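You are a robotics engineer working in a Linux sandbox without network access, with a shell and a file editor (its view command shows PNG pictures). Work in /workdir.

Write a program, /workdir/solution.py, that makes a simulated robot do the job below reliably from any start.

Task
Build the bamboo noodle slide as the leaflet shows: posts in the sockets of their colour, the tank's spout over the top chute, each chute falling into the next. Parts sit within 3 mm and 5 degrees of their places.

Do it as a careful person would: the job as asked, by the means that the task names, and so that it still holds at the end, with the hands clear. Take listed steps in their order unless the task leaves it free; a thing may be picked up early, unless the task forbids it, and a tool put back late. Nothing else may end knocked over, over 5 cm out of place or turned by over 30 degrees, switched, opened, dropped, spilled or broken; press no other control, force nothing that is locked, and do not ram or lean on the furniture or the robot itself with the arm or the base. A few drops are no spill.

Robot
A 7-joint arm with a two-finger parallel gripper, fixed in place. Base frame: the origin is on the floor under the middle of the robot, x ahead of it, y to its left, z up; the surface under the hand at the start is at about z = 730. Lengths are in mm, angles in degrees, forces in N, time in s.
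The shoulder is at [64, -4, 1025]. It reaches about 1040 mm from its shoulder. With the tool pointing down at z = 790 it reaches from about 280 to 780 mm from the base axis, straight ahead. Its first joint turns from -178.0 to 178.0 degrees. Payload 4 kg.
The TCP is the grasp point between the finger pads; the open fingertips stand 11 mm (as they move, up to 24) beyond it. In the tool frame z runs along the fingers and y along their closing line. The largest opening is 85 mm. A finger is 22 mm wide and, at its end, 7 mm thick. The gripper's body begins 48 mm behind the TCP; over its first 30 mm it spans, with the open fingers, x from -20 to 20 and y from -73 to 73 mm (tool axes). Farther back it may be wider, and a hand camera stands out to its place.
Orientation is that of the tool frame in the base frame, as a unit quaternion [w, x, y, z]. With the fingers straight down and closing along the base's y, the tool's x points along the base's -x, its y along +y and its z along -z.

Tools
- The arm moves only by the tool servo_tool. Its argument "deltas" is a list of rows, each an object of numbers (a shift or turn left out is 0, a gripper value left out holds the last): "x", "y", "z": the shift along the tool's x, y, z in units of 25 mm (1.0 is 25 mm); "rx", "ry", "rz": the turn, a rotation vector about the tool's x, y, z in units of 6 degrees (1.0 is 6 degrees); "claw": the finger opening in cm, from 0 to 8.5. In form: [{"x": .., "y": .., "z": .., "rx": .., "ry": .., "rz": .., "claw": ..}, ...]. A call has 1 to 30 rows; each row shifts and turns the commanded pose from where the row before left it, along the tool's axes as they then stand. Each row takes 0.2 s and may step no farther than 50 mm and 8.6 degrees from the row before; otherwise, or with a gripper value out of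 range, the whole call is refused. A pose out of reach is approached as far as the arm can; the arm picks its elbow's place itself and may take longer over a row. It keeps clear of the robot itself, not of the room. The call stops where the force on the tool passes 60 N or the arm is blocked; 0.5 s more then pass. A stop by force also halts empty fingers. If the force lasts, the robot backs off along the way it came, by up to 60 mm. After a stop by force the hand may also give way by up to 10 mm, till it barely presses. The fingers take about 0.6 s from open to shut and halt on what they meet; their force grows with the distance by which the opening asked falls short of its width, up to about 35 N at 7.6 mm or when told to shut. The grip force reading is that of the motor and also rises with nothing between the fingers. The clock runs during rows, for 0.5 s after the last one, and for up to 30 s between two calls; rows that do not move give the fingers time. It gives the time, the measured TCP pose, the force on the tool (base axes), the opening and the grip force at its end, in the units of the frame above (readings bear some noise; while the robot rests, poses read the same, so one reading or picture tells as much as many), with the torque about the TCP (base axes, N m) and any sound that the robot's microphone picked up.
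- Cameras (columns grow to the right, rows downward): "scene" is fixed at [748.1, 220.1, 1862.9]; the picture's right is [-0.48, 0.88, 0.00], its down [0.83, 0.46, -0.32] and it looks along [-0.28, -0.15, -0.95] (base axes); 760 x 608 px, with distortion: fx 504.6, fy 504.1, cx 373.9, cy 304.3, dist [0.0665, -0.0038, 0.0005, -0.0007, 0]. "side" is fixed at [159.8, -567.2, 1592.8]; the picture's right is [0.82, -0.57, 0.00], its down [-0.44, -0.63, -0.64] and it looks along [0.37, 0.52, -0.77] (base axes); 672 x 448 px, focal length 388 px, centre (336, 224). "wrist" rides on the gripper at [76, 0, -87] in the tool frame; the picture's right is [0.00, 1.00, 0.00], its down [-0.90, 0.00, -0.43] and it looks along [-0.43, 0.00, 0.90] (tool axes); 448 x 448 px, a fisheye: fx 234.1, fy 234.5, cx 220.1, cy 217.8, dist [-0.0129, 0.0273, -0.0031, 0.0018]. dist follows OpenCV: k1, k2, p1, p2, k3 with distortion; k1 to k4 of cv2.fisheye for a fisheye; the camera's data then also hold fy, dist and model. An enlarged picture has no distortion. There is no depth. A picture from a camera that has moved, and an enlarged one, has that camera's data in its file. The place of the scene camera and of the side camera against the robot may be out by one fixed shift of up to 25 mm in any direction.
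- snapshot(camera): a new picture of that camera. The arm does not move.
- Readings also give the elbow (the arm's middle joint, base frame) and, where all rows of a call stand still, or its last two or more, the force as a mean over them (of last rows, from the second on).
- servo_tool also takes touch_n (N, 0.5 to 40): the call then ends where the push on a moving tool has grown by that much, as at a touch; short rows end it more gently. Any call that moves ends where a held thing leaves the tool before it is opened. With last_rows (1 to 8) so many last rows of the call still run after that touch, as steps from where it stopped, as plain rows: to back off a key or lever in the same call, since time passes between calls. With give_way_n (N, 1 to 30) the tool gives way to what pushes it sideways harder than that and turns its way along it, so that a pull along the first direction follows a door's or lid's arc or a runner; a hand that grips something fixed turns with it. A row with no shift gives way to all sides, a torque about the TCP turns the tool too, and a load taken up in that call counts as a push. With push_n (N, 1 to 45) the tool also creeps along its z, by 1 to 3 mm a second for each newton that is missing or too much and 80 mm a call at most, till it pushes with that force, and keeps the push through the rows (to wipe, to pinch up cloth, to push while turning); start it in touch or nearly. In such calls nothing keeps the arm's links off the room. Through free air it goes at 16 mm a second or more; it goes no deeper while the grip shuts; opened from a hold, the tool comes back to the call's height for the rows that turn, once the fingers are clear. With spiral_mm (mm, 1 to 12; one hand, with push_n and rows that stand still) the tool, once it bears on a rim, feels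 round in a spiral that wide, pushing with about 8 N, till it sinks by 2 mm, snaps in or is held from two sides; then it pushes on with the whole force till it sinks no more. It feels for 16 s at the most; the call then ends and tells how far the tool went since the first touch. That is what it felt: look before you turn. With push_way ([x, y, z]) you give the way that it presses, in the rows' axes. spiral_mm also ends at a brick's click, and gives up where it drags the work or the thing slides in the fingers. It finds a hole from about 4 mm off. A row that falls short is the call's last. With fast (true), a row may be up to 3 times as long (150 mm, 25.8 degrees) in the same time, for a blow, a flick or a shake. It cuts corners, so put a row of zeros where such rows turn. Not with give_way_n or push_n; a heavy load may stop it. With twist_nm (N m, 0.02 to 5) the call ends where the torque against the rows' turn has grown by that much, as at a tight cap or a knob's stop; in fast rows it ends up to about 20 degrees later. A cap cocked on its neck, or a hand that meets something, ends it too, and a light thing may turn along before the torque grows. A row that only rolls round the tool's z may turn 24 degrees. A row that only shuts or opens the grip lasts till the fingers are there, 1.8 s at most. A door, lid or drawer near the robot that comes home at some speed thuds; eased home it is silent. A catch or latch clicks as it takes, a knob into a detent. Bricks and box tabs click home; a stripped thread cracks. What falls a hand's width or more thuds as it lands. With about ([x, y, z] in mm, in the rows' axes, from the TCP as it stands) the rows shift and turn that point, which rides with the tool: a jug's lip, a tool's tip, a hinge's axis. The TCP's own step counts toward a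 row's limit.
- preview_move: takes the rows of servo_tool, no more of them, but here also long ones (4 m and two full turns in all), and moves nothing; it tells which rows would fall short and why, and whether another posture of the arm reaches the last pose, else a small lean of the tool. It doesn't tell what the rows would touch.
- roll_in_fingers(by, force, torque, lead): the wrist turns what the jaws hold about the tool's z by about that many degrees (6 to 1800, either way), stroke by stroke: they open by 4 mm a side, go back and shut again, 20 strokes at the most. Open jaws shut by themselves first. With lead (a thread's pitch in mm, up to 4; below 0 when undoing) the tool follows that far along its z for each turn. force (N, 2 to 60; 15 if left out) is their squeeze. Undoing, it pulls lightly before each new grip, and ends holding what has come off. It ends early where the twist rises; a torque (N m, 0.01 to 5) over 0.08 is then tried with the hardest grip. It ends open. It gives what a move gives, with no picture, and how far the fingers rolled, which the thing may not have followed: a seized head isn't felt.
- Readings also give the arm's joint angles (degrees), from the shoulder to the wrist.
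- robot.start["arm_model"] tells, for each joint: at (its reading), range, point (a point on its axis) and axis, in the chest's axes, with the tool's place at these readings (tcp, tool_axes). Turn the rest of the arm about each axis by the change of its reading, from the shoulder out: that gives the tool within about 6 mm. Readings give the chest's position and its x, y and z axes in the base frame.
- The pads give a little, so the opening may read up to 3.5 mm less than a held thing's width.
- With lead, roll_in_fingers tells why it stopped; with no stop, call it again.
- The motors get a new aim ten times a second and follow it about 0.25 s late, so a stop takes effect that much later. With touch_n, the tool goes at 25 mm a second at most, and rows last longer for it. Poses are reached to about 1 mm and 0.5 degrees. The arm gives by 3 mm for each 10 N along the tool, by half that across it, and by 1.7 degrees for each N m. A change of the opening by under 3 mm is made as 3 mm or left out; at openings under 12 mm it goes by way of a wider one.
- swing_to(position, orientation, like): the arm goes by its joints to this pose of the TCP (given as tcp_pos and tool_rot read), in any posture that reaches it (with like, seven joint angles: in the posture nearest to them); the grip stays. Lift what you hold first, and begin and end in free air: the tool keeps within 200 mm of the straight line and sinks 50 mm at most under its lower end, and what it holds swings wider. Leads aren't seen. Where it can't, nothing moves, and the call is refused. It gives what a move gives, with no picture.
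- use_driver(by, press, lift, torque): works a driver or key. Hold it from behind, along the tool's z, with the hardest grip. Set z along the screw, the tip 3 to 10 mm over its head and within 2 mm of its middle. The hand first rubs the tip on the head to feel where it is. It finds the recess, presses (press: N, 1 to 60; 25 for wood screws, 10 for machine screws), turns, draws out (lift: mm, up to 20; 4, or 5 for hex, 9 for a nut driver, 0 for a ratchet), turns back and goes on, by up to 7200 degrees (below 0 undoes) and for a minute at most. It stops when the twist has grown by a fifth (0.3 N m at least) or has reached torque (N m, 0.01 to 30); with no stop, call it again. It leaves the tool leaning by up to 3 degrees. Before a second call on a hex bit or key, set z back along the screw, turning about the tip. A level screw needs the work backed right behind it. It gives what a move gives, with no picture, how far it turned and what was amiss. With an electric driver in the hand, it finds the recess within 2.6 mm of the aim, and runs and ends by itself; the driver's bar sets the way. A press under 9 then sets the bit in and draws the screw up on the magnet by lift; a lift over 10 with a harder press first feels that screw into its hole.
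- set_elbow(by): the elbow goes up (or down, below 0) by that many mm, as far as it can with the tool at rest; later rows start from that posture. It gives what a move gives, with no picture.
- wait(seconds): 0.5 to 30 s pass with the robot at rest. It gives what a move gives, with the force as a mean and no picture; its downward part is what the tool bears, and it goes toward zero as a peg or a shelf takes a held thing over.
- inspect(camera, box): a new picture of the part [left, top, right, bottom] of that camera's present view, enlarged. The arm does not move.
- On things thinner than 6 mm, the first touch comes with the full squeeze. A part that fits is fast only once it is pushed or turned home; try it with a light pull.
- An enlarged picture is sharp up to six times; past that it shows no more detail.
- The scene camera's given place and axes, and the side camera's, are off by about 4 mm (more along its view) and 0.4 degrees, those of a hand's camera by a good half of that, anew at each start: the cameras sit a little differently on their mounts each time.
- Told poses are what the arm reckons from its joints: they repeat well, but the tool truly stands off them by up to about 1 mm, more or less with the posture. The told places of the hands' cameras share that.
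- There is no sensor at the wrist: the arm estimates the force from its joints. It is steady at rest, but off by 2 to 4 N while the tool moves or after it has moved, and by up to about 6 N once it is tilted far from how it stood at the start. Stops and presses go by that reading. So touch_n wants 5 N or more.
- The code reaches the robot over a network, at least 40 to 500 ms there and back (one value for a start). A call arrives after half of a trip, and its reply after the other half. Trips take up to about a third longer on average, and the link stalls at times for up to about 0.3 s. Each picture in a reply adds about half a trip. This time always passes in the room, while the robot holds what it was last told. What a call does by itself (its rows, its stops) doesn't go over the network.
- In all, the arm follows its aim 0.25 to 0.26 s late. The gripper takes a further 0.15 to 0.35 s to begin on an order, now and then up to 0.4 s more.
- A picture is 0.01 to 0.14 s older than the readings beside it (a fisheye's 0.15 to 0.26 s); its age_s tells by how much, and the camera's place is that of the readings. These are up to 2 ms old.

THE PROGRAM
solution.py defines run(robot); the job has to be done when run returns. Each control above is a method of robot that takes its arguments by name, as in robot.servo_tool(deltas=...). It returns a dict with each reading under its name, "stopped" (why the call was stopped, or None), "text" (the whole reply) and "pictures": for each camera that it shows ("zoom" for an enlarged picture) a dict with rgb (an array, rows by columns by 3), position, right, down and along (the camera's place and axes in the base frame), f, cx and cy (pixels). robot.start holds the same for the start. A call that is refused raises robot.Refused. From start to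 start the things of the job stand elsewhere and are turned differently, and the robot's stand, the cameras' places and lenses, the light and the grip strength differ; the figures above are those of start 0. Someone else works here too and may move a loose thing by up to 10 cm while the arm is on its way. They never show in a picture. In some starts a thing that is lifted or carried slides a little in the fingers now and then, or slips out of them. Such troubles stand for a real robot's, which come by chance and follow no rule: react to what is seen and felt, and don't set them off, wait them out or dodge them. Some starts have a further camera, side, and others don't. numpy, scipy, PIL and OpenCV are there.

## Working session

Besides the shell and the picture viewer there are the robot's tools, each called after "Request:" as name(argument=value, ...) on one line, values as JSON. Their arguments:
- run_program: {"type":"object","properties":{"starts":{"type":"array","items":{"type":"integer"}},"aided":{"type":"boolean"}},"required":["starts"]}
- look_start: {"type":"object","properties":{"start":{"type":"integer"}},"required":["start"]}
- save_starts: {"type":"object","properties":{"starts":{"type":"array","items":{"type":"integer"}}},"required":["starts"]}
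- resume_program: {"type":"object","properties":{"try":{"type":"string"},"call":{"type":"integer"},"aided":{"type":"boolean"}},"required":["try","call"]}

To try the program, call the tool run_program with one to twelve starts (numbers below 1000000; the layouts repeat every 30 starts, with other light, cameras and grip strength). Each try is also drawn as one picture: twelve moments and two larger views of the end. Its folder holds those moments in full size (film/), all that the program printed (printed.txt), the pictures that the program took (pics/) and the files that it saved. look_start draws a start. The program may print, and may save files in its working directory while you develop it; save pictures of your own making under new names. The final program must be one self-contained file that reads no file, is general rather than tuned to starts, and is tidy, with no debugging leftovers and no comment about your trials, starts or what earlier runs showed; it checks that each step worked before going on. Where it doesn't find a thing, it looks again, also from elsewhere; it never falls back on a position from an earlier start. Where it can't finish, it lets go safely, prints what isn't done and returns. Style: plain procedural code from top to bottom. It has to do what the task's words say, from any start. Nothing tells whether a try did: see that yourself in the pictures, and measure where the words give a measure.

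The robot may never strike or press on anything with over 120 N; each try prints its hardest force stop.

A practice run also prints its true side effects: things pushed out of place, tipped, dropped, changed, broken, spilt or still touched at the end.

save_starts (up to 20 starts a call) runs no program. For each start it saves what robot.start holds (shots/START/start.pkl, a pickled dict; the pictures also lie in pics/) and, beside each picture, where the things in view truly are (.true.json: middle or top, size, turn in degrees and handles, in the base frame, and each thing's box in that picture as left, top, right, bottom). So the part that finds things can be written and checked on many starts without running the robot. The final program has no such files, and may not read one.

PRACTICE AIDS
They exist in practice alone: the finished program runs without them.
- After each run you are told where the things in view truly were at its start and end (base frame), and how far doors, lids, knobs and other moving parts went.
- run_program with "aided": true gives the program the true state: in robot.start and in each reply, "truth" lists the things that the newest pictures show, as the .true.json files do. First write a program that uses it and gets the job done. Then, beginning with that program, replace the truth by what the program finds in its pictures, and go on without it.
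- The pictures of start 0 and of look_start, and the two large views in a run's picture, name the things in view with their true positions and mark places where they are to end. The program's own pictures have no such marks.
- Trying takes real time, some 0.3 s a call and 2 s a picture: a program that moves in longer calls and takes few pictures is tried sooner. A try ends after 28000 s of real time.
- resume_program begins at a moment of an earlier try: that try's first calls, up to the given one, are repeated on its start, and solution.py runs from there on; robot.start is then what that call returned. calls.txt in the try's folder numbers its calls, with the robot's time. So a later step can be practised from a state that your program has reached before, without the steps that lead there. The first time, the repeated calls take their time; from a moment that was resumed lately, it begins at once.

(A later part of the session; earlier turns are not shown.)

View /workdir/pics/m1.png

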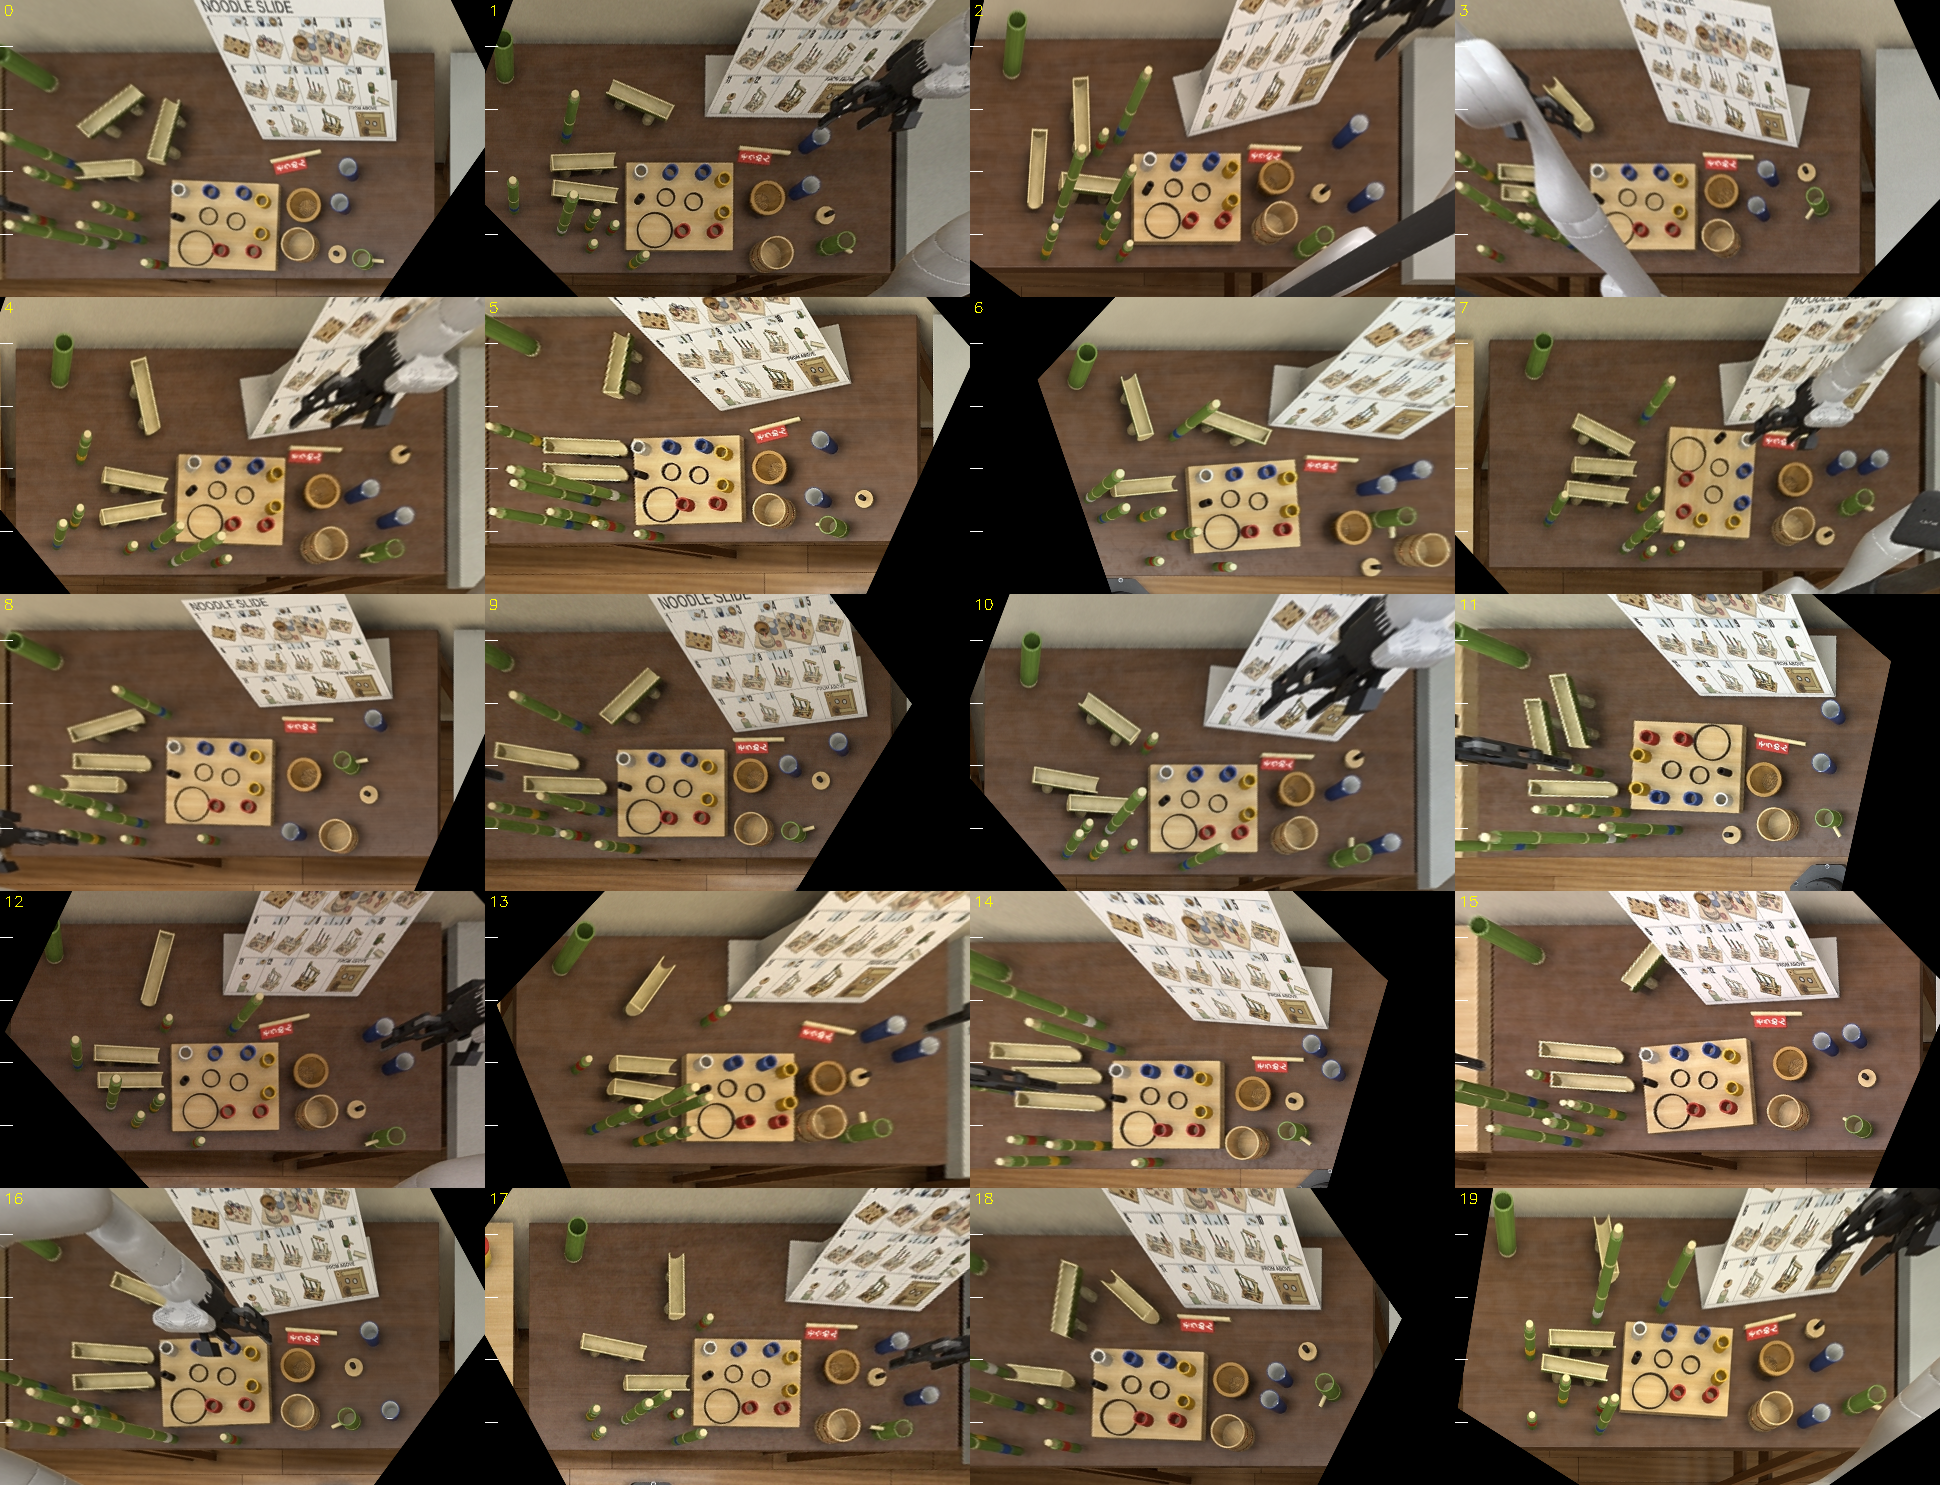

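```bash
cd /workdir && ls && cat base.py && cat meas.py
```

```text
base.py
m2.py
m3.py
m4.py
m5.py
m6.py
m7.py
meas.py
mont.py
pics
runs
shots
solution.py
start0
import numpy as np, time
from scipy.spatial.transform import Rotation as Rot
def pose(r):
    q=r["tool_rot"]; return np.array(r["tcp_pos"],float), Rot.from_quat([q[1],q[2],q[3],q[0]]).as_matrix()
def quat(R):
    q=Rot.from_matrix(R).as_quat(); return [float(q[3]),float(q[0]),float(q[1]),float(q[2])]
def Rz(a): return Rot.from_euler('z',a,degrees=True).as_matrix()
def Ry(a): return Rot.from_euler('y',a,degrees=True).as_matrix()
def Rx(a): return Rot.from_euler('x',a,degrees=True).as_matrix()
DOWN=np.diag([-1.,1,-1])
def tool(yaw,pitch=0): return Rz(yaw)@Ry(-pitch)@DOWN
S={}
def rows(p0,R0,p1,R1,step=40,ang=8):
    rv=Rot.from_matrix(R0.T@R1).as_rotvec()
    n=int(max(1,np.ceil(np.linalg.norm(p1-p0)/step),np.ceil(np.degrees(np.linalg.norm(rv))/ang)))
    out=[]
    for i in range(n):
        R=R0@Rot.from_rotvec(rv*i/n).as_matrix()
        d=R.T@(p1-p0)/n/25; a=np.degrees(rv)/n/6
        out.append(dict(x=d[0],y=d[1],z=d[2],rx=a[0],ry=a[1],rz=a[2]))
    return [{k:float(v) for k,v in o.items()} for o in out]
def go(robot,p,R,step=40,**kw):
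    p0,R0=pose(S['r']); rr=rows(p0,R0,np.array(p,float),R,step)
    for i in range(0,len(rr),30):
        t=time.time()
        S['r']=r=robot.servo_tool(deltas=rr[i:i+30],**kw)
    p1,R1=pose(r)
    print('go',np.round(p,1),'err',np.round(p1-p,1),np.round(np.degrees(Rot.from_matrix(R1@R.T).as_rotvec()),2),r['stopped'],r['joint angles'],r['force'],list(r['pictures']),round(time.time()-t,1))
    return r
def claw(robot,mm):
    S['r']=r=robot.servo_tool(deltas=[{'claw':mm/10}])
    print('claw',mm,r['finger_gap'],r['grip_force'])
    return r
SH=np.array([60,0,1024.8]); L1,L2,L3=420.7,314.3,309.4
def ik(p,R):
    w=np.array(p,float)-L3*R[:,2]-SH
    j1=np.degrees(np.arctan2(w[1],w[0])); r=np.hypot(w[0],w[1]); d=np.linalg.norm(w)
    c=(d*d-L1*L1-L2*L2)/(2*L1*L2)
    if abs(c)>1: return None
    j4=np.degrees(np.arccos(c))
    j2=np.degrees(np.arctan2(r,w[2])-np.arctan2(L2*np.sin(np.radians(j4)),L1+L2*c))
    M=(Rz(j1)@Ry(j2+j4)).T@R@np.diag([-1,-1,1.])
    a,b,g=Rot.from_matrix(M).as_euler('ZYZ',degrees=True)
    if abs(a)>90: a,b,g=a-np.sign(a)*180,-b,g-np.sign(g)*180
    return [float(v) for v in (j1,j2,0,j4,-a,b,-g)]
def swing(robot,p,R):
    j=ik(p,R); t=time.time(); c=S['r']['clock']
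    S['r']=r=robot.swing_to(position=[float(v) for v in p],orientation=quat(R),like=j)
    p1,R1=pose(r)
    print('swing',np.round(p,1),'err',np.round(p1-p,1),np.round(np.degrees(Rot.from_matrix(R1@R.T).as_rotvec()),2),r['stopped'],r['joint angles'],np.round(j),round(r['clock']-c,1),round(time.time()-t,1))
    return r
CAM=np.array([76,0,-87.]); CAL=np.array([-0.43,0,0.9028])
def view(robot,target,dist,yaw,pitch):
    R=tool(yaw,pitch); p=np.array(target,float)-R@CAL*dist-R@CAM
    swing(robot,p,R); S['r']=robot.wait(seconds=0.5)
def zoom(robot,half,c=(220,218)):
    t=time.time()
    r=robot.inspect(camera='wrist',box=[int(c[0]-half),int(c[1]-half),int(c[0]+half),int(c[1]+half)])
    print('zoom',r['pictures']['zoom']['f'],round(time.time()-t,1))
    return r
def zoomat(robot,X,half):
    r=S['r']; p,R=pose(r); c=p+R@CAM; d=R.T@(np.array(X,float)-c)
    v=np.array([d[1],d@np.array([-0.9028,0,-0.43]),d@CAL]); th=np.arctan2(np.hypot(v[0],v[1]),v[2])
    u=np.array([220.1,217.8])+234.3*th*v[:2]/np.hypot(v[0],v[1])
    u=np.clip(u,half,448-half)
    return zoom(robot,half,u)
import json,glob,cv2,numpy as np
from base import *
def load(f):
    c=json.load(open(f[:-4]+'.json')); c={k:(np.array(v,float) if isinstance(v,list) else v) for k,v in c.items()}
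    c['rgb']=cv2.imread(f)[:,:,::-1].copy(); return c
def grid(f,p,R,ax,lo,hi,s=3.0,step=20):
    c=load(f); u=np.arange(lo[0],hi[0],1/s); v=np.arange(lo[1],hi[1],1/s); U,V=np.meshgrid(u,v)
    X=p+U[...,None]*R[:,ax[0]]+V[...,None]*R[:,ax[1]]-c['position']
    z=X@c['along']; im=cv2.remap(c['rgb'][:,:,::-1].copy(),(X@c['right']/z*c['f']+c['cx']-0.5).astype('f4'),(X@c['down']/z*c['f']+c['cy']-0.5).astype('f4'),cv2.INTER_CUBIC)
    im=(255*(im/255)**0.6).astype('u1'); o=im.copy()
    for a in range(int(np.ceil(lo[0]/step)*step),hi[0],step):
        x=int((a-lo[0])*s); cv2.line(o,(x,0),(x,9999),(0,0,255),1); cv2.putText(im,str(a),(x+1,12),0,0.4,(255,0,0)); cv2.putText(o,str(a),(x+1,12),0,0.4,(255,0,0))
    for a in range(int(np.ceil(lo[1]/step)*step),hi[1],step):
        y=int((a-lo[1])*s); cv2.line(o,(0,y),(9999,y),(0,0,255),1); cv2.putText(im,str(a),(1,y-2),0,0.4,(255,0,0)); cv2.putText(o,str(a),(1,y-2),0,0.4,(255,0,0))
    return cv2.addWeighted(im,0.6,o,0.4,0)
from scipy.optimize import least_squares
def camfix(c,d):
    C=np.array([c['right'],c['down'],c['along']]); U,_,Vt=np.linalg.svd(C); C=U@Vt
    return c['position']+C.T@d[:3], Rot.from_rotvec(np.radians(d[3:6])).as_matrix()@C
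def proj(c,X,d=np.zeros(6)):
    p,C=camfix(c,d); Y=(X-p)@C.T
    return Y[...,:2]/Y[...,2:]*c['f']+[c['cx']-0.5,c['cy']-0.5]
def chan(c,k):
    if k not in c:
        I=cv2.GaussianBlur(c['rgb'].astype('f4'),(0,0),0.8); R,G,B=I[...,0],I[...,1],I[...,2]; s=R+G+B+60
        c[k]={'lum':s/3,'dark':-s/3,'green':(G-R)/s*600,'blue':(B-R)/s*300,'red':(R-G)/s*500,'yel':(R-B)/s*400,'b':B,'ngreen':(R-G)/s*600,'nblue':(R-B)/s*300}[k]
    return c[k]
def circ(x,y,z,r,n=48):
    a=np.arange(n)*2*np.pi/n; N=np.c_[np.cos(a),np.sin(a),0*a]
    return np.array([x,y,z])+abs(r)*N, N*np.sign(r)
def find(c,P,N,k,L,d):
    u=proj(c,P,d); n=proj(c,P+0.1*N,d)-u; t=proj(c,P+0.1*np.cross(N,[0,0,1.]),d)-u
    m=np.c_[t[:,1],-t[:,0]]; m/=np.linalg.norm(m,axis=1)[:,None]; m*=np.sign((m*n).sum(1))[:,None]
    s=np.arange(-L-1,L+1.1,0.5); G=u[:,None]+s[None,:,None]*m[:,None]
    pr=cv2.remap(chan(c,k),G[...,0].astype('f4'),G[...,1].astype('f4'),cv2.INTER_LINEAR)
    g=pr[:,:-2]-pr[:,2:]; s=s[1:-1]; i=np.argmax((g*np.exp(-0.5*(s/L)**2))[:,1:-1],1)+1; j=np.arange(len(i))
    a,b,e=g[j,i-1],g[j,i],g[j,i+1]; off=s[i]+0.5*np.clip(0.5*(a-e)/np.minimum(a-2*b+e,-1e-6),-1,1)
    h,w=c['rgb'].shape[:2]
    ok=(b>3)&(G.min(1).min(1)>1)&(G[...,0].max(1)<w-2)&(G[...,1].max(1)<h-2)
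    return u+off[:,None]*m,m,ok
def fit(views,model,x,Ls=(10,6,3,2),d=np.zeros(6),freecam=False,draw=None):
    x=np.r_[x,d] if freecam else np.array(x,float); x0=x.copy()
    D=lambda x:(x[-6:] if freecam else d)
    for L in Ls:
        obs=[[find(c,P,N,k,L,D(x)) for P,N,k in model(x,c)] for c in views]
        def res(x):
            out=[]
            for c,o in zip(views,obs):
                for (P,N,k),(u,m,ok) in zip(model(x,c),o):
                    if ok.any(): out.append(((proj(c,P[ok],D(x))-u[ok])*m[ok]).sum(1))
            return np.concatenate(out+[(x-x0)*0.02])
        r=least_squares(res,x,loss='cauchy',f_scale=max(0.5,L/5),max_nfev=12); x=r.x
    print('n',len(r.fun),'med',np.median(abs(r.fun)).round(2))
    if draw:
        for i,c in enumerate(views):
            im=cv2.resize(c['rgb'][:,:,::-1],None,fx=2,fy=2,interpolation=cv2.INTER_CUBIC)
            for P,N,k in model(x,c):
                for u in proj(c,P,D(x)): cv2.circle(im,tuple(np.clip(np.round((u+0.5)*2-0.5),-9999,9999).astype(int).tolist()),1,(255,0,255),-1)
            cv2.imwrite(f'pics/{draw}{i:02d}.png',im)
    return x
def back(c,u,z,d=np.zeros(6)):
    p,C=camfix(c,d); r=C.T@np.r_[(np.array(u)+0.5-[c['cx'],c['cy']])/c['f'],1]; return p+r*(z-p[2])/r[2]
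def tube(c,x,y,z0,z1,ri,ro,k,ch=0,n=48):
    out=[]
    P,N=circ(x,y,z1,ro,n); v=np.array([x,y,z1])-c['position']; 
    f=((c['position']-P)*N).sum(1)>0; P[f,2]=z0; out.append((P,N,k))
    if ri:
        P,N=circ(x,y,z1-ch,-ri,n); f=((c['position']-P)*N).sum(1)>0; P[f,2]=z0
        zo=np.where(f,z1-ch,z0); Q=P+(c['position']-P)*((zo-P[:,2])/(c['position'][2]-P[:,2]))[:,None]
        ok=np.hypot(Q[:,0]-x,Q[:,1]-y)<ri-1
        P[~ok]+=[0,0,0]; out.append((P,N,k,ok))
    return out
```

```bash
cd /workdir && cat m3.py && cat m7.py && cat mont.py && ls runs shots/0 shots/0/pics
```

```text
from meas import *
np.set_printoptions(precision=2,suppress=True,linewidth=200)
V=[load(f) for f in sorted(glob.glob('runs/009_start0/pics/*zoom.png'))[:16]+sorted(glob.glob('runs/004_start0/pics/*zoom.png'))[1:5]]
xy=np.array([(-127,98),(-35,98),(65,98),(125,75),(125,-25),(102,-80),(2,-80),(-79,-75),(-45,25),(40,12),(-130,15)],float)
K=['b','blue','blue','yel','yel','red','red']
def model(x,c):
    W=xy@Rz(x[2])[:2,:2].T+x[:2]; z0,z1,ri,ro,z2,ci,co,ti,to,z3,fo=x[3:14]; o=[]
    for i in range(11):
        if i<7: t=tube(c,*W[i],z0,z1,ri,ro,K[i],1.5,n=32)
        elif i==7: t=tube(c,*W[i],z0,z2,ti,to,'dark')
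        elif i<10: t=tube(c,*W[i],z0,z2,ci,co,'dark',n=32)
        else: t=tube(c,*W[i],z0,z3,0,fo,'dark',n=32)
        for j,e in enumerate(t):
            P,N,k=e[:3]
            if len(e)>3:
                m=c.setdefault(('m',i,j),e[3]); P,N=P[m],N[m]
            if len(P): o.append((P,N,k))
    return o
x=np.r_[432,54,-92,750,767,15.3,20.2,754,23.4,28,50.2,55,774,12,np.tile([-2,-3.5,-1.5,0,0.1,0.1],5),0,0]
x0=x.copy()
D=lambda x,i:x[14+6*(i//4):20+6*(i//4)]
for L in (8,5,3,2):
    obs=[]
    for i,c in enumerate(V):
        M=model(x,c); obs.append([find(c,P,N,k,L,D(x,i)) for P,N,k in M])
    def res(x):
        out=[]
        for i,(c,o) in enumerate(zip(V,obs)):
            M=model(x,c); P=np.vstack([m[0] for m in M]); u,m,ok=[np.concatenate([a[j] for a in o]) for j in range(3)]
            out.append(((proj(c,P[ok],D(x,i))-u[ok]+x[-2:])*m[ok]).sum(1))
        dd=x[14:44].reshape(5,6); dd=(dd-dd.mean(0))/[1,1,1,0.1,0.1,0.1]
        return np.concatenate(out+[(x-x0)*0.02,dd.ravel()*0.7])
    r=least_squares(res,x,loss='soft_l1' if L>4 else 'cauchy',f_scale=max(0.4,L/8),max_nfev=8); x=r.x
    print(L,np.median(abs(r.fun)))
print(x[:14]); print(x[14:44].reshape(5,6),x[-2:])
import pickle,cv2,numpy as np
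ims=[]
for s in range(20):
    d=pickle.load(open(f'shots/{s}/start.pkl','rb')); c=d['pictures']['side']
    y,x=np.meshgrid(np.arange(800,-750,-3.2),np.arange(1150,200,-3.2))
    X=np.dstack([x,y,0*x+730])-c['position']; z=X@c['along']
    im=cv2.remap(c['rgb'][:,:,::-1].copy(),(X@c['right']/z*c['f']+c['cx']).astype('f4'),(X@c['down']/z*c['f']+c['cy']).astype('f4'),cv2.INTER_LINEAR)
    cv2.putText(im,str(s),(3,15),0,0.5,(0,255,255),1)
    for a in (400,600,800,1000): cv2.line(im,(0,int((1150-a)/3.2)),(12,int((1150-a)/3.2)),(255,255,255))
    ims.append(im)
cv2.imwrite('pics/m1.png',np.vstack([np.hstack(ims[i:i+4]) for i in range(0,20,4)]))
import sys,cv2,numpy as np
out=sys.argv[1]; cols=int(sys.argv[2]); w=int(sys.argv[3])
ims=[cv2.imread(f) for f in sys.argv[4:]]
h=max(int(i.shape[0]*w/i.shape[1]) for i in ims)
rows=(len(ims)+cols-1)//cols
M=np.zeros((rows*h,cols*w,3),np.uint8)
for k,i in enumerate(ims):
    j=cv2.resize(i,(w,int(i.shape[0]*w/i.shape[1])),interpolation=cv2.INTER_AREA if w<i.shape[1] else cv2.INTER_CUBIC)
    cv2.putText(j,str(k),(3,15),0,0.5,(0,255,255),1)
    M[k//cols*h:k//cols*h+j.shape[0],k%cols*w:k%cols*w+w]=j
cv2.imwrite(out,M)
runs:
002_start0
003_start0
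004_start0
005_start0
006_start0
007_start0
008_start0
009_start0
010_start0
011_start0

shots/0:
pics
start.pkl

shots/0/pics:
000_scene.json
000_scene.png
000_scene.true.json
000_side.json
000_side.png
000_side.true.json
000_wrist.json
000_wrist.png
000_wrist.true.json
```

View /workdir/start0/pics/000_scene.png

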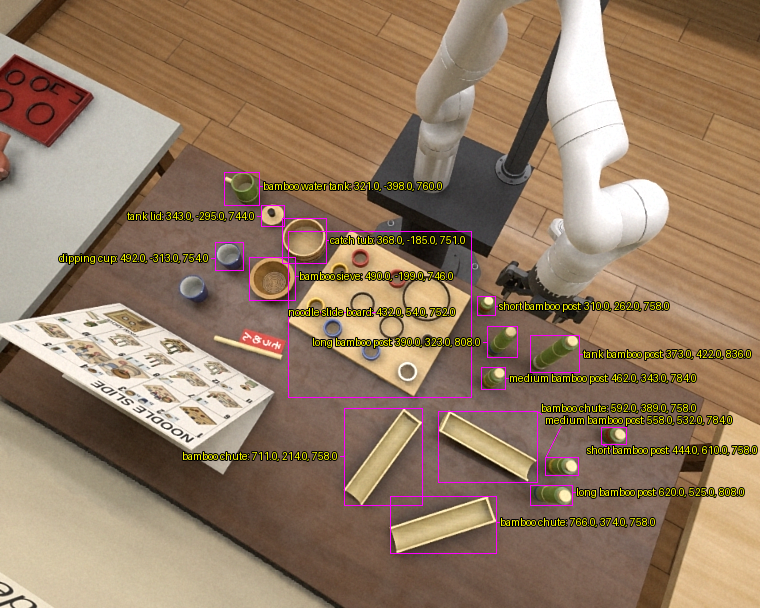

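```bash
cd /workdir && cat m4.py m5.py m6.py && cat solution.py | tail -40 && python3 m7.py && cat shots/0/pics/000_scene.true.json | head -60
```

```text
from meas import *
np.set_printoptions(precision=2,suppress=True,linewidth=200)
d=np.array([-1.7,-3.35,1.8,0.03,0.14,0.06])
def gridd(f,p,R,ax,lo,hi,s,step):
    c=load(f); pp,C=camfix(c,d); c['position']=pp; c['right'],c['down'],c['along']=C
    import meas; l=meas.load; meas.load=lambda f:c; im=grid(f,np.array(p,float),R,ax,lo,hi,s,step); meas.load=l; return im
def side(f,X,lo,hi,s=6,step=10):
    c=load(f); v=np.array(X[:2])-c['position'][:2]; v/=np.linalg.norm(v)
    R=np.array([[v[1],-v[0],0],[0,0,-1],[v[0],v[1],0]]).T
    return gridd(f,[X[0],X[1],730],R,(0,1),lo,hi,s,step)
from m4 import *
F=sorted(glob.glob('runs/010_start0/pics/*zoom.png')); G=sorted(glob.glob('runs/005_start0/pics/*zoom.png')); H=sorted(glob.glob('runs/009_start0/pics/*zoom.png'))
def circles(name,fs,X,spec):
    V=[load(f) for f in fs]
    def model(x,c):
        o=[]
        for i,(z,r,k,part) in enumerate(spec):
            P,N=circ(x[0],x[1],730+x[2+2*i],x[3+2*i],96)
            v=c['position'][:2]-x[:2]; f=(P[:,:2]-x[:2])@v/np.linalg.norm(v)/abs(x[3+2*i])
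            m=c.setdefault(('m',i),{'all':f>-2,'near':f>0.2,'far':f<-0.1}[part]); o.append((P[m],N[m],k))
        return o
    x=fit(V,model,np.r_[X,np.ravel([s[:2] for s in spec])],Ls=(6,4,3,2),d=d,draw=name)
    print(name,x[:2],x[2:].reshape(-1,2).tolist().__repr__() if 0 else np.round(x[2:],1))
circles('tank',[F[8],F[13],G[3]],[321,-381],[(60,26,'b','all'),(60,-22.5,'green','all'),(0,26,'green','near')])
circles('lid',[F[9],F[14],G[4]],[343,-295],[(12,28,'lum','all'),(28,8.7,'dark','far'),(12,8.7,'dark','near')])
circles('tub',[F[10],F[15],G[5]],[368,-185],[(42,49,'lum','all'),(41,-45,'lum','all'),(4,-45,'dark','far')])
circles('sieve',[F[11],F[16],G[6]],[490,-199],[(32,52,'lum','all'),(32,-41.5,'lum','all'),(3,27,'b','far')])
circles('cup',[F[12],F[17],G[7]],[492,-313],[(48,27,'blue','all'),(47,-24.5,'blue','all'),(0,22,'dark','near')])
circles('pm',[F[1],F[5]],[462,343],[(107,8,'b','all'),(95,14,'green','far'),(0,14,'green','near')])
circles('pl',[F[2],F[6]],[390,323],[(157,8,'b','all'),(145,14,'green','far'),(0,14,'green','near')])
ims=[side(F[4],[310,262],(-25,-75),(25,25)),side(F[5],[462,343],(-25,-125),(25,25)),side(F[6],[390,323],(-25,-175),(25,25),5),side(F[7],[373,422],(-25,-230),(25,25),4)]
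h=max(i.shape[0] for i in ims)
cv2.imwrite('pics/m2.png',np.hstack([np.pad(i,((0,h-i.shape[0]),(0,0),(0,0))) for i in ims]))
from m4 import *
import m4
H=sorted(glob.glob('runs/009_start0/pics/*zoom.png'))
R=np.array([[0,1,0],[1,0,0],[0,0,1.]]).T
a=gridd(H[16],[640,-160,736],R,(0,1),(-110,-60),(110,50),4.5,10)
b=gridd(H[17],[640,-160,736],R,(0,1),(-110,-60),(110,50),4.5,10)
s=np.radians(6.5); Rc=np.array([[0,np.cos(s),-np.sin(s)],[1,0,0],[0,0,1]]).T
c=gridd(H[18],[592,389,775],Rc,(0,1),(-110,-35),(110,35),4.5,10)
e=gridd(H[19],[592,389,775],Rc,(0,1),(-110,-35),(110,35),4.5,10)
F=sorted(glob.glob('runs/007_start0/pics/*zoom.png'))
m4.d[:]=0
p,Q=pose({'tcp_pos':[336.0,-316.0,1223.3],'tool_rot':[0.404,0.864,-0.271,-0.128]})
f=gridd(F[2],p,Q,(0,2),(-125,-40),(95,50),4.5,10)
g=gridd(F[5],p,Q,(0,2),(-125,-40),(95,50),4.5,10)
cv2.imwrite('pics/m1.png',np.hstack([np.vstack([a,c,f]),np.vstack([b,e,g])]))
def view(robot,target,dist,yaw,pitch):
    R=tool(yaw,pitch); p=np.array(target,float)-R@CAL*dist-R@CAM
    swing(robot,p,R); S['r']=robot.wait(seconds=0.5)
def zoom(robot,half,c=(220,218)):
    t=time.time()
    r=robot.inspect(camera='wrist',box=[int(c[0]-half),int(c[1]-half),int(c[0]+half),int(c[1]+half)])
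    print('zoom',r['pictures']['zoom']['f'],round(time.time()-t,1))
    return r
def zoomat(robot,X,half):
    r=S['r']; p,R=pose(r); c=p+R@CAM; d=R.T@(np.array(X,float)-c)
    v=np.array([d[1],d@np.array([-0.9028,0,-0.43]),d@CAL]); th=np.arctan2(np.hypot(v[0],v[1]),v[2])
    u=np.array([220.1,217.8])+234.3*th*v[:2]/np.hypot(v[0],v[1])
    u=np.clip(u,half,448-half)
    return zoom(robot,half,u)
def run(robot):
    S['r']=robot.start
    P=np.array([450,50,900.]); R=tool(180)
    swing(robot,[450,50,1050],R); swing(robot,P,R)
    def pr(t,r):
        p,Q=pose(r); print(t,r['clock'],np.round(p-P,1),np.round(np.degrees(Rot.from_matrix(Q@R.T).as_rotvec()),2),r['force'],r['stopped'],r['joint angles'])
    for i in range(4): pr('wait',robot.wait(seconds=0.5))
    for i in range(5): pr('zero',robot.servo_tool(deltas=[{}]))
    for i in range(2): pr('wait',robot.wait(seconds=0.5))
    for i in range(8): pr('x+.3',robot.servo_tool(deltas=[{'x':0.3/25}]))
    for i in range(8): pr('x-.3',robot.servo_tool(deltas=[{'x':-0.3/25}]))
    for i in range(4): pr('z+5',robot.servo_tool(deltas=[{'z':5/25}]))
    for i in range(2): pr('wait',robot.wait(seconds=0.5))
    for i in range(3): pr('z+10t',robot.servo_tool(deltas=[{'z':5/25}]*2,touch_n=8))
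    pr('claw',robot.servo_tool(deltas=[{'claw':0}]))
    r=robot.servo_tool(deltas=[{'z':10/25}]*12,touch_n=8); pr('touch',r); print(r['text'])
    pr('wait',robot.wait(seconds=0.5))
    pr('zero',robot.servo_tool(deltas=[{}]))
    for i in range(4): pr('up1',robot.servo_tool(deltas=[{'z':-1/25}]))
    pr('up',robot.servo_tool(deltas=[{'z':-10/25}]))
    r=robot.servo_tool(deltas=[{'z':1/25}]*20,touch_n=6); pr('touch',r); print(r['text'])
    pr('up',robot.servo_tool(deltas=[{'z':-10/25}]))
    r=robot.servo_tool(deltas=[{'z':2/25}]*15,touch_n=6); pr('touch',r)
    pr('up',robot.servo_tool(deltas=[{'z':-40/25}]*5))
    r=robot.set_elbow(by=-50); pr('elbow',r); print(r['elbow'])
    r=robot.set_elbow(by=200); pr('elbow',r); print(r['elbow'])
{"time_s": 0.0, "things": [{"name": "noodle slide board", "centre": [432.0, 54.0, 752.0], "size": [330.0, 270.0, 44.0], "yaw": -92.0, "tilt": 0, "foot_top_z": [730.0, 774.0], "box": [288, 231, 471, 397]}, {"name": "short bamboo post", "centre": [310.0, 262.0, 758.0], "size": [30.0, 30.0, 57.0], "yaw": 85.0, "tilt": 0, "foot_top_z": [730.0, 787.0], "box": [477, 296, 495, 315]}, {"name": "short bamboo post", "centre": [444.0, 610.0, 758.0], "size": [30.0, 30.0, 57.0], "yaw": 174.0, "tilt": 0, "foot_top_z": [730.0, 787.0], "box": [601, 427, 626, 444]}, {"name": "medium bamboo post", "centre": [462.0, 343.0, 784.0], "size": [30.0, 30.0, 107.0], "yaw": -69.0, "tilt": 0, "foot_top_z": [730.0, 837.0], "box": [481, 367, 505, 389]}, {"name": "medium bamboo post", "centre": [558.0, 532.0, 784.0], "size": [30.0, 30.0, 107.0], "yaw": -162.0, "tilt": 0, "foot_top_z": [730.0, 837.0], "box": [545, 457, 578, 475]}, {"name": "long bamboo post", "centre": [390.0, 323.0, 808.0], "size": [30.0, 30.0, 157.0], "yaw": -7.0, "tilt": 0, "foot_top_z": [730.0,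 887.0], "box": [487, 326, 517, 357]}, {"name": "long bamboo post", "centre": [620.0, 525.0, 808.0], "size": [30.0, 30.0, 157.0], "yaw": 1.0, "tilt": 0, "foot_top_z": [730.0, 887.0], "box": [530, 485, 572, 505]}, {"name": "tank bamboo post", "centre": [373.0, 422.0, 836.0], "size": [30.0, 30.0, 212.0], "yaw": -95.0, "tilt": 0, "foot_top_z": [730.0, 942.0], "box": [530, 335, 579, 372]}, {"name": "bamboo chute", "centre": [766.0, 374.0, 758.0], "size": [201.0, 46.0, 56.0], "yaw": -45.0, "tilt": 0, "foot_top_z": [730.0, 786.0], "box": [390, 496, 496, 553]}, {"name": "bamboo chute", "centre": [592.0, 389.0, 758.0], "size": [201.0, 46.0, 56.0], "yaw": 90.0, "tilt": 0, "foot_top_z": [730.0, 786.0], "box": [438, 411, 537, 482]}, {"name": "bamboo chute", "centre": [711.0, 214.0, 758.0], "size": [201.0, 46.0, 56.0], "yaw": -9.0, "tilt": 0, "foot_top_z": [730.0, 786.0], "box": [344, 408, 422, 505]}, {"name": "bamboo water tank", "centre": [321.0, -398.0, 760.0], "size": [88.0, 54.0, 60.0], "yaw": -93.0, "tilt": 0, "foot_top_z": [730.0, 790.0], "box": [224, 172, 259, 205]}, {"name": "tank lid", "centre": [343.0, -295.0, 744.0], "size": [56.0, 56.0, 28.0], "yaw": 170.0, "tilt": 0, "foot_top_z": [730.0, 758.0], "box": [261, 205, 284, 226]}, {"name": "catch tub", "centre": [368.0, -185.0, 751.0], "size": [100.0, 100.0, 42.0], "yaw": -90.0, "tilt": 0, "foot_top_z": [730.0, 772.0], "box": [282, 218, 326, 263]}, {"name": "bamboo sieve", "centre": [490.0, -199.0, 746.0], "size": [104.0, 104.0, 32.0], "yaw": -94.0, "tilt": 0, "foot_top_z": [730.0, 762.0], "box": [249, 257, 295, 300]}, {"name": "dipping cup", "centre": [492.0, -313.0, 754.0], "size": [56.0, 53.0, 48.0], "yaw": 36.0, "tilt": 0, "foot_top_z": [730.0, 778.0], "box": [215, 242, 243, 270]}]}
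```

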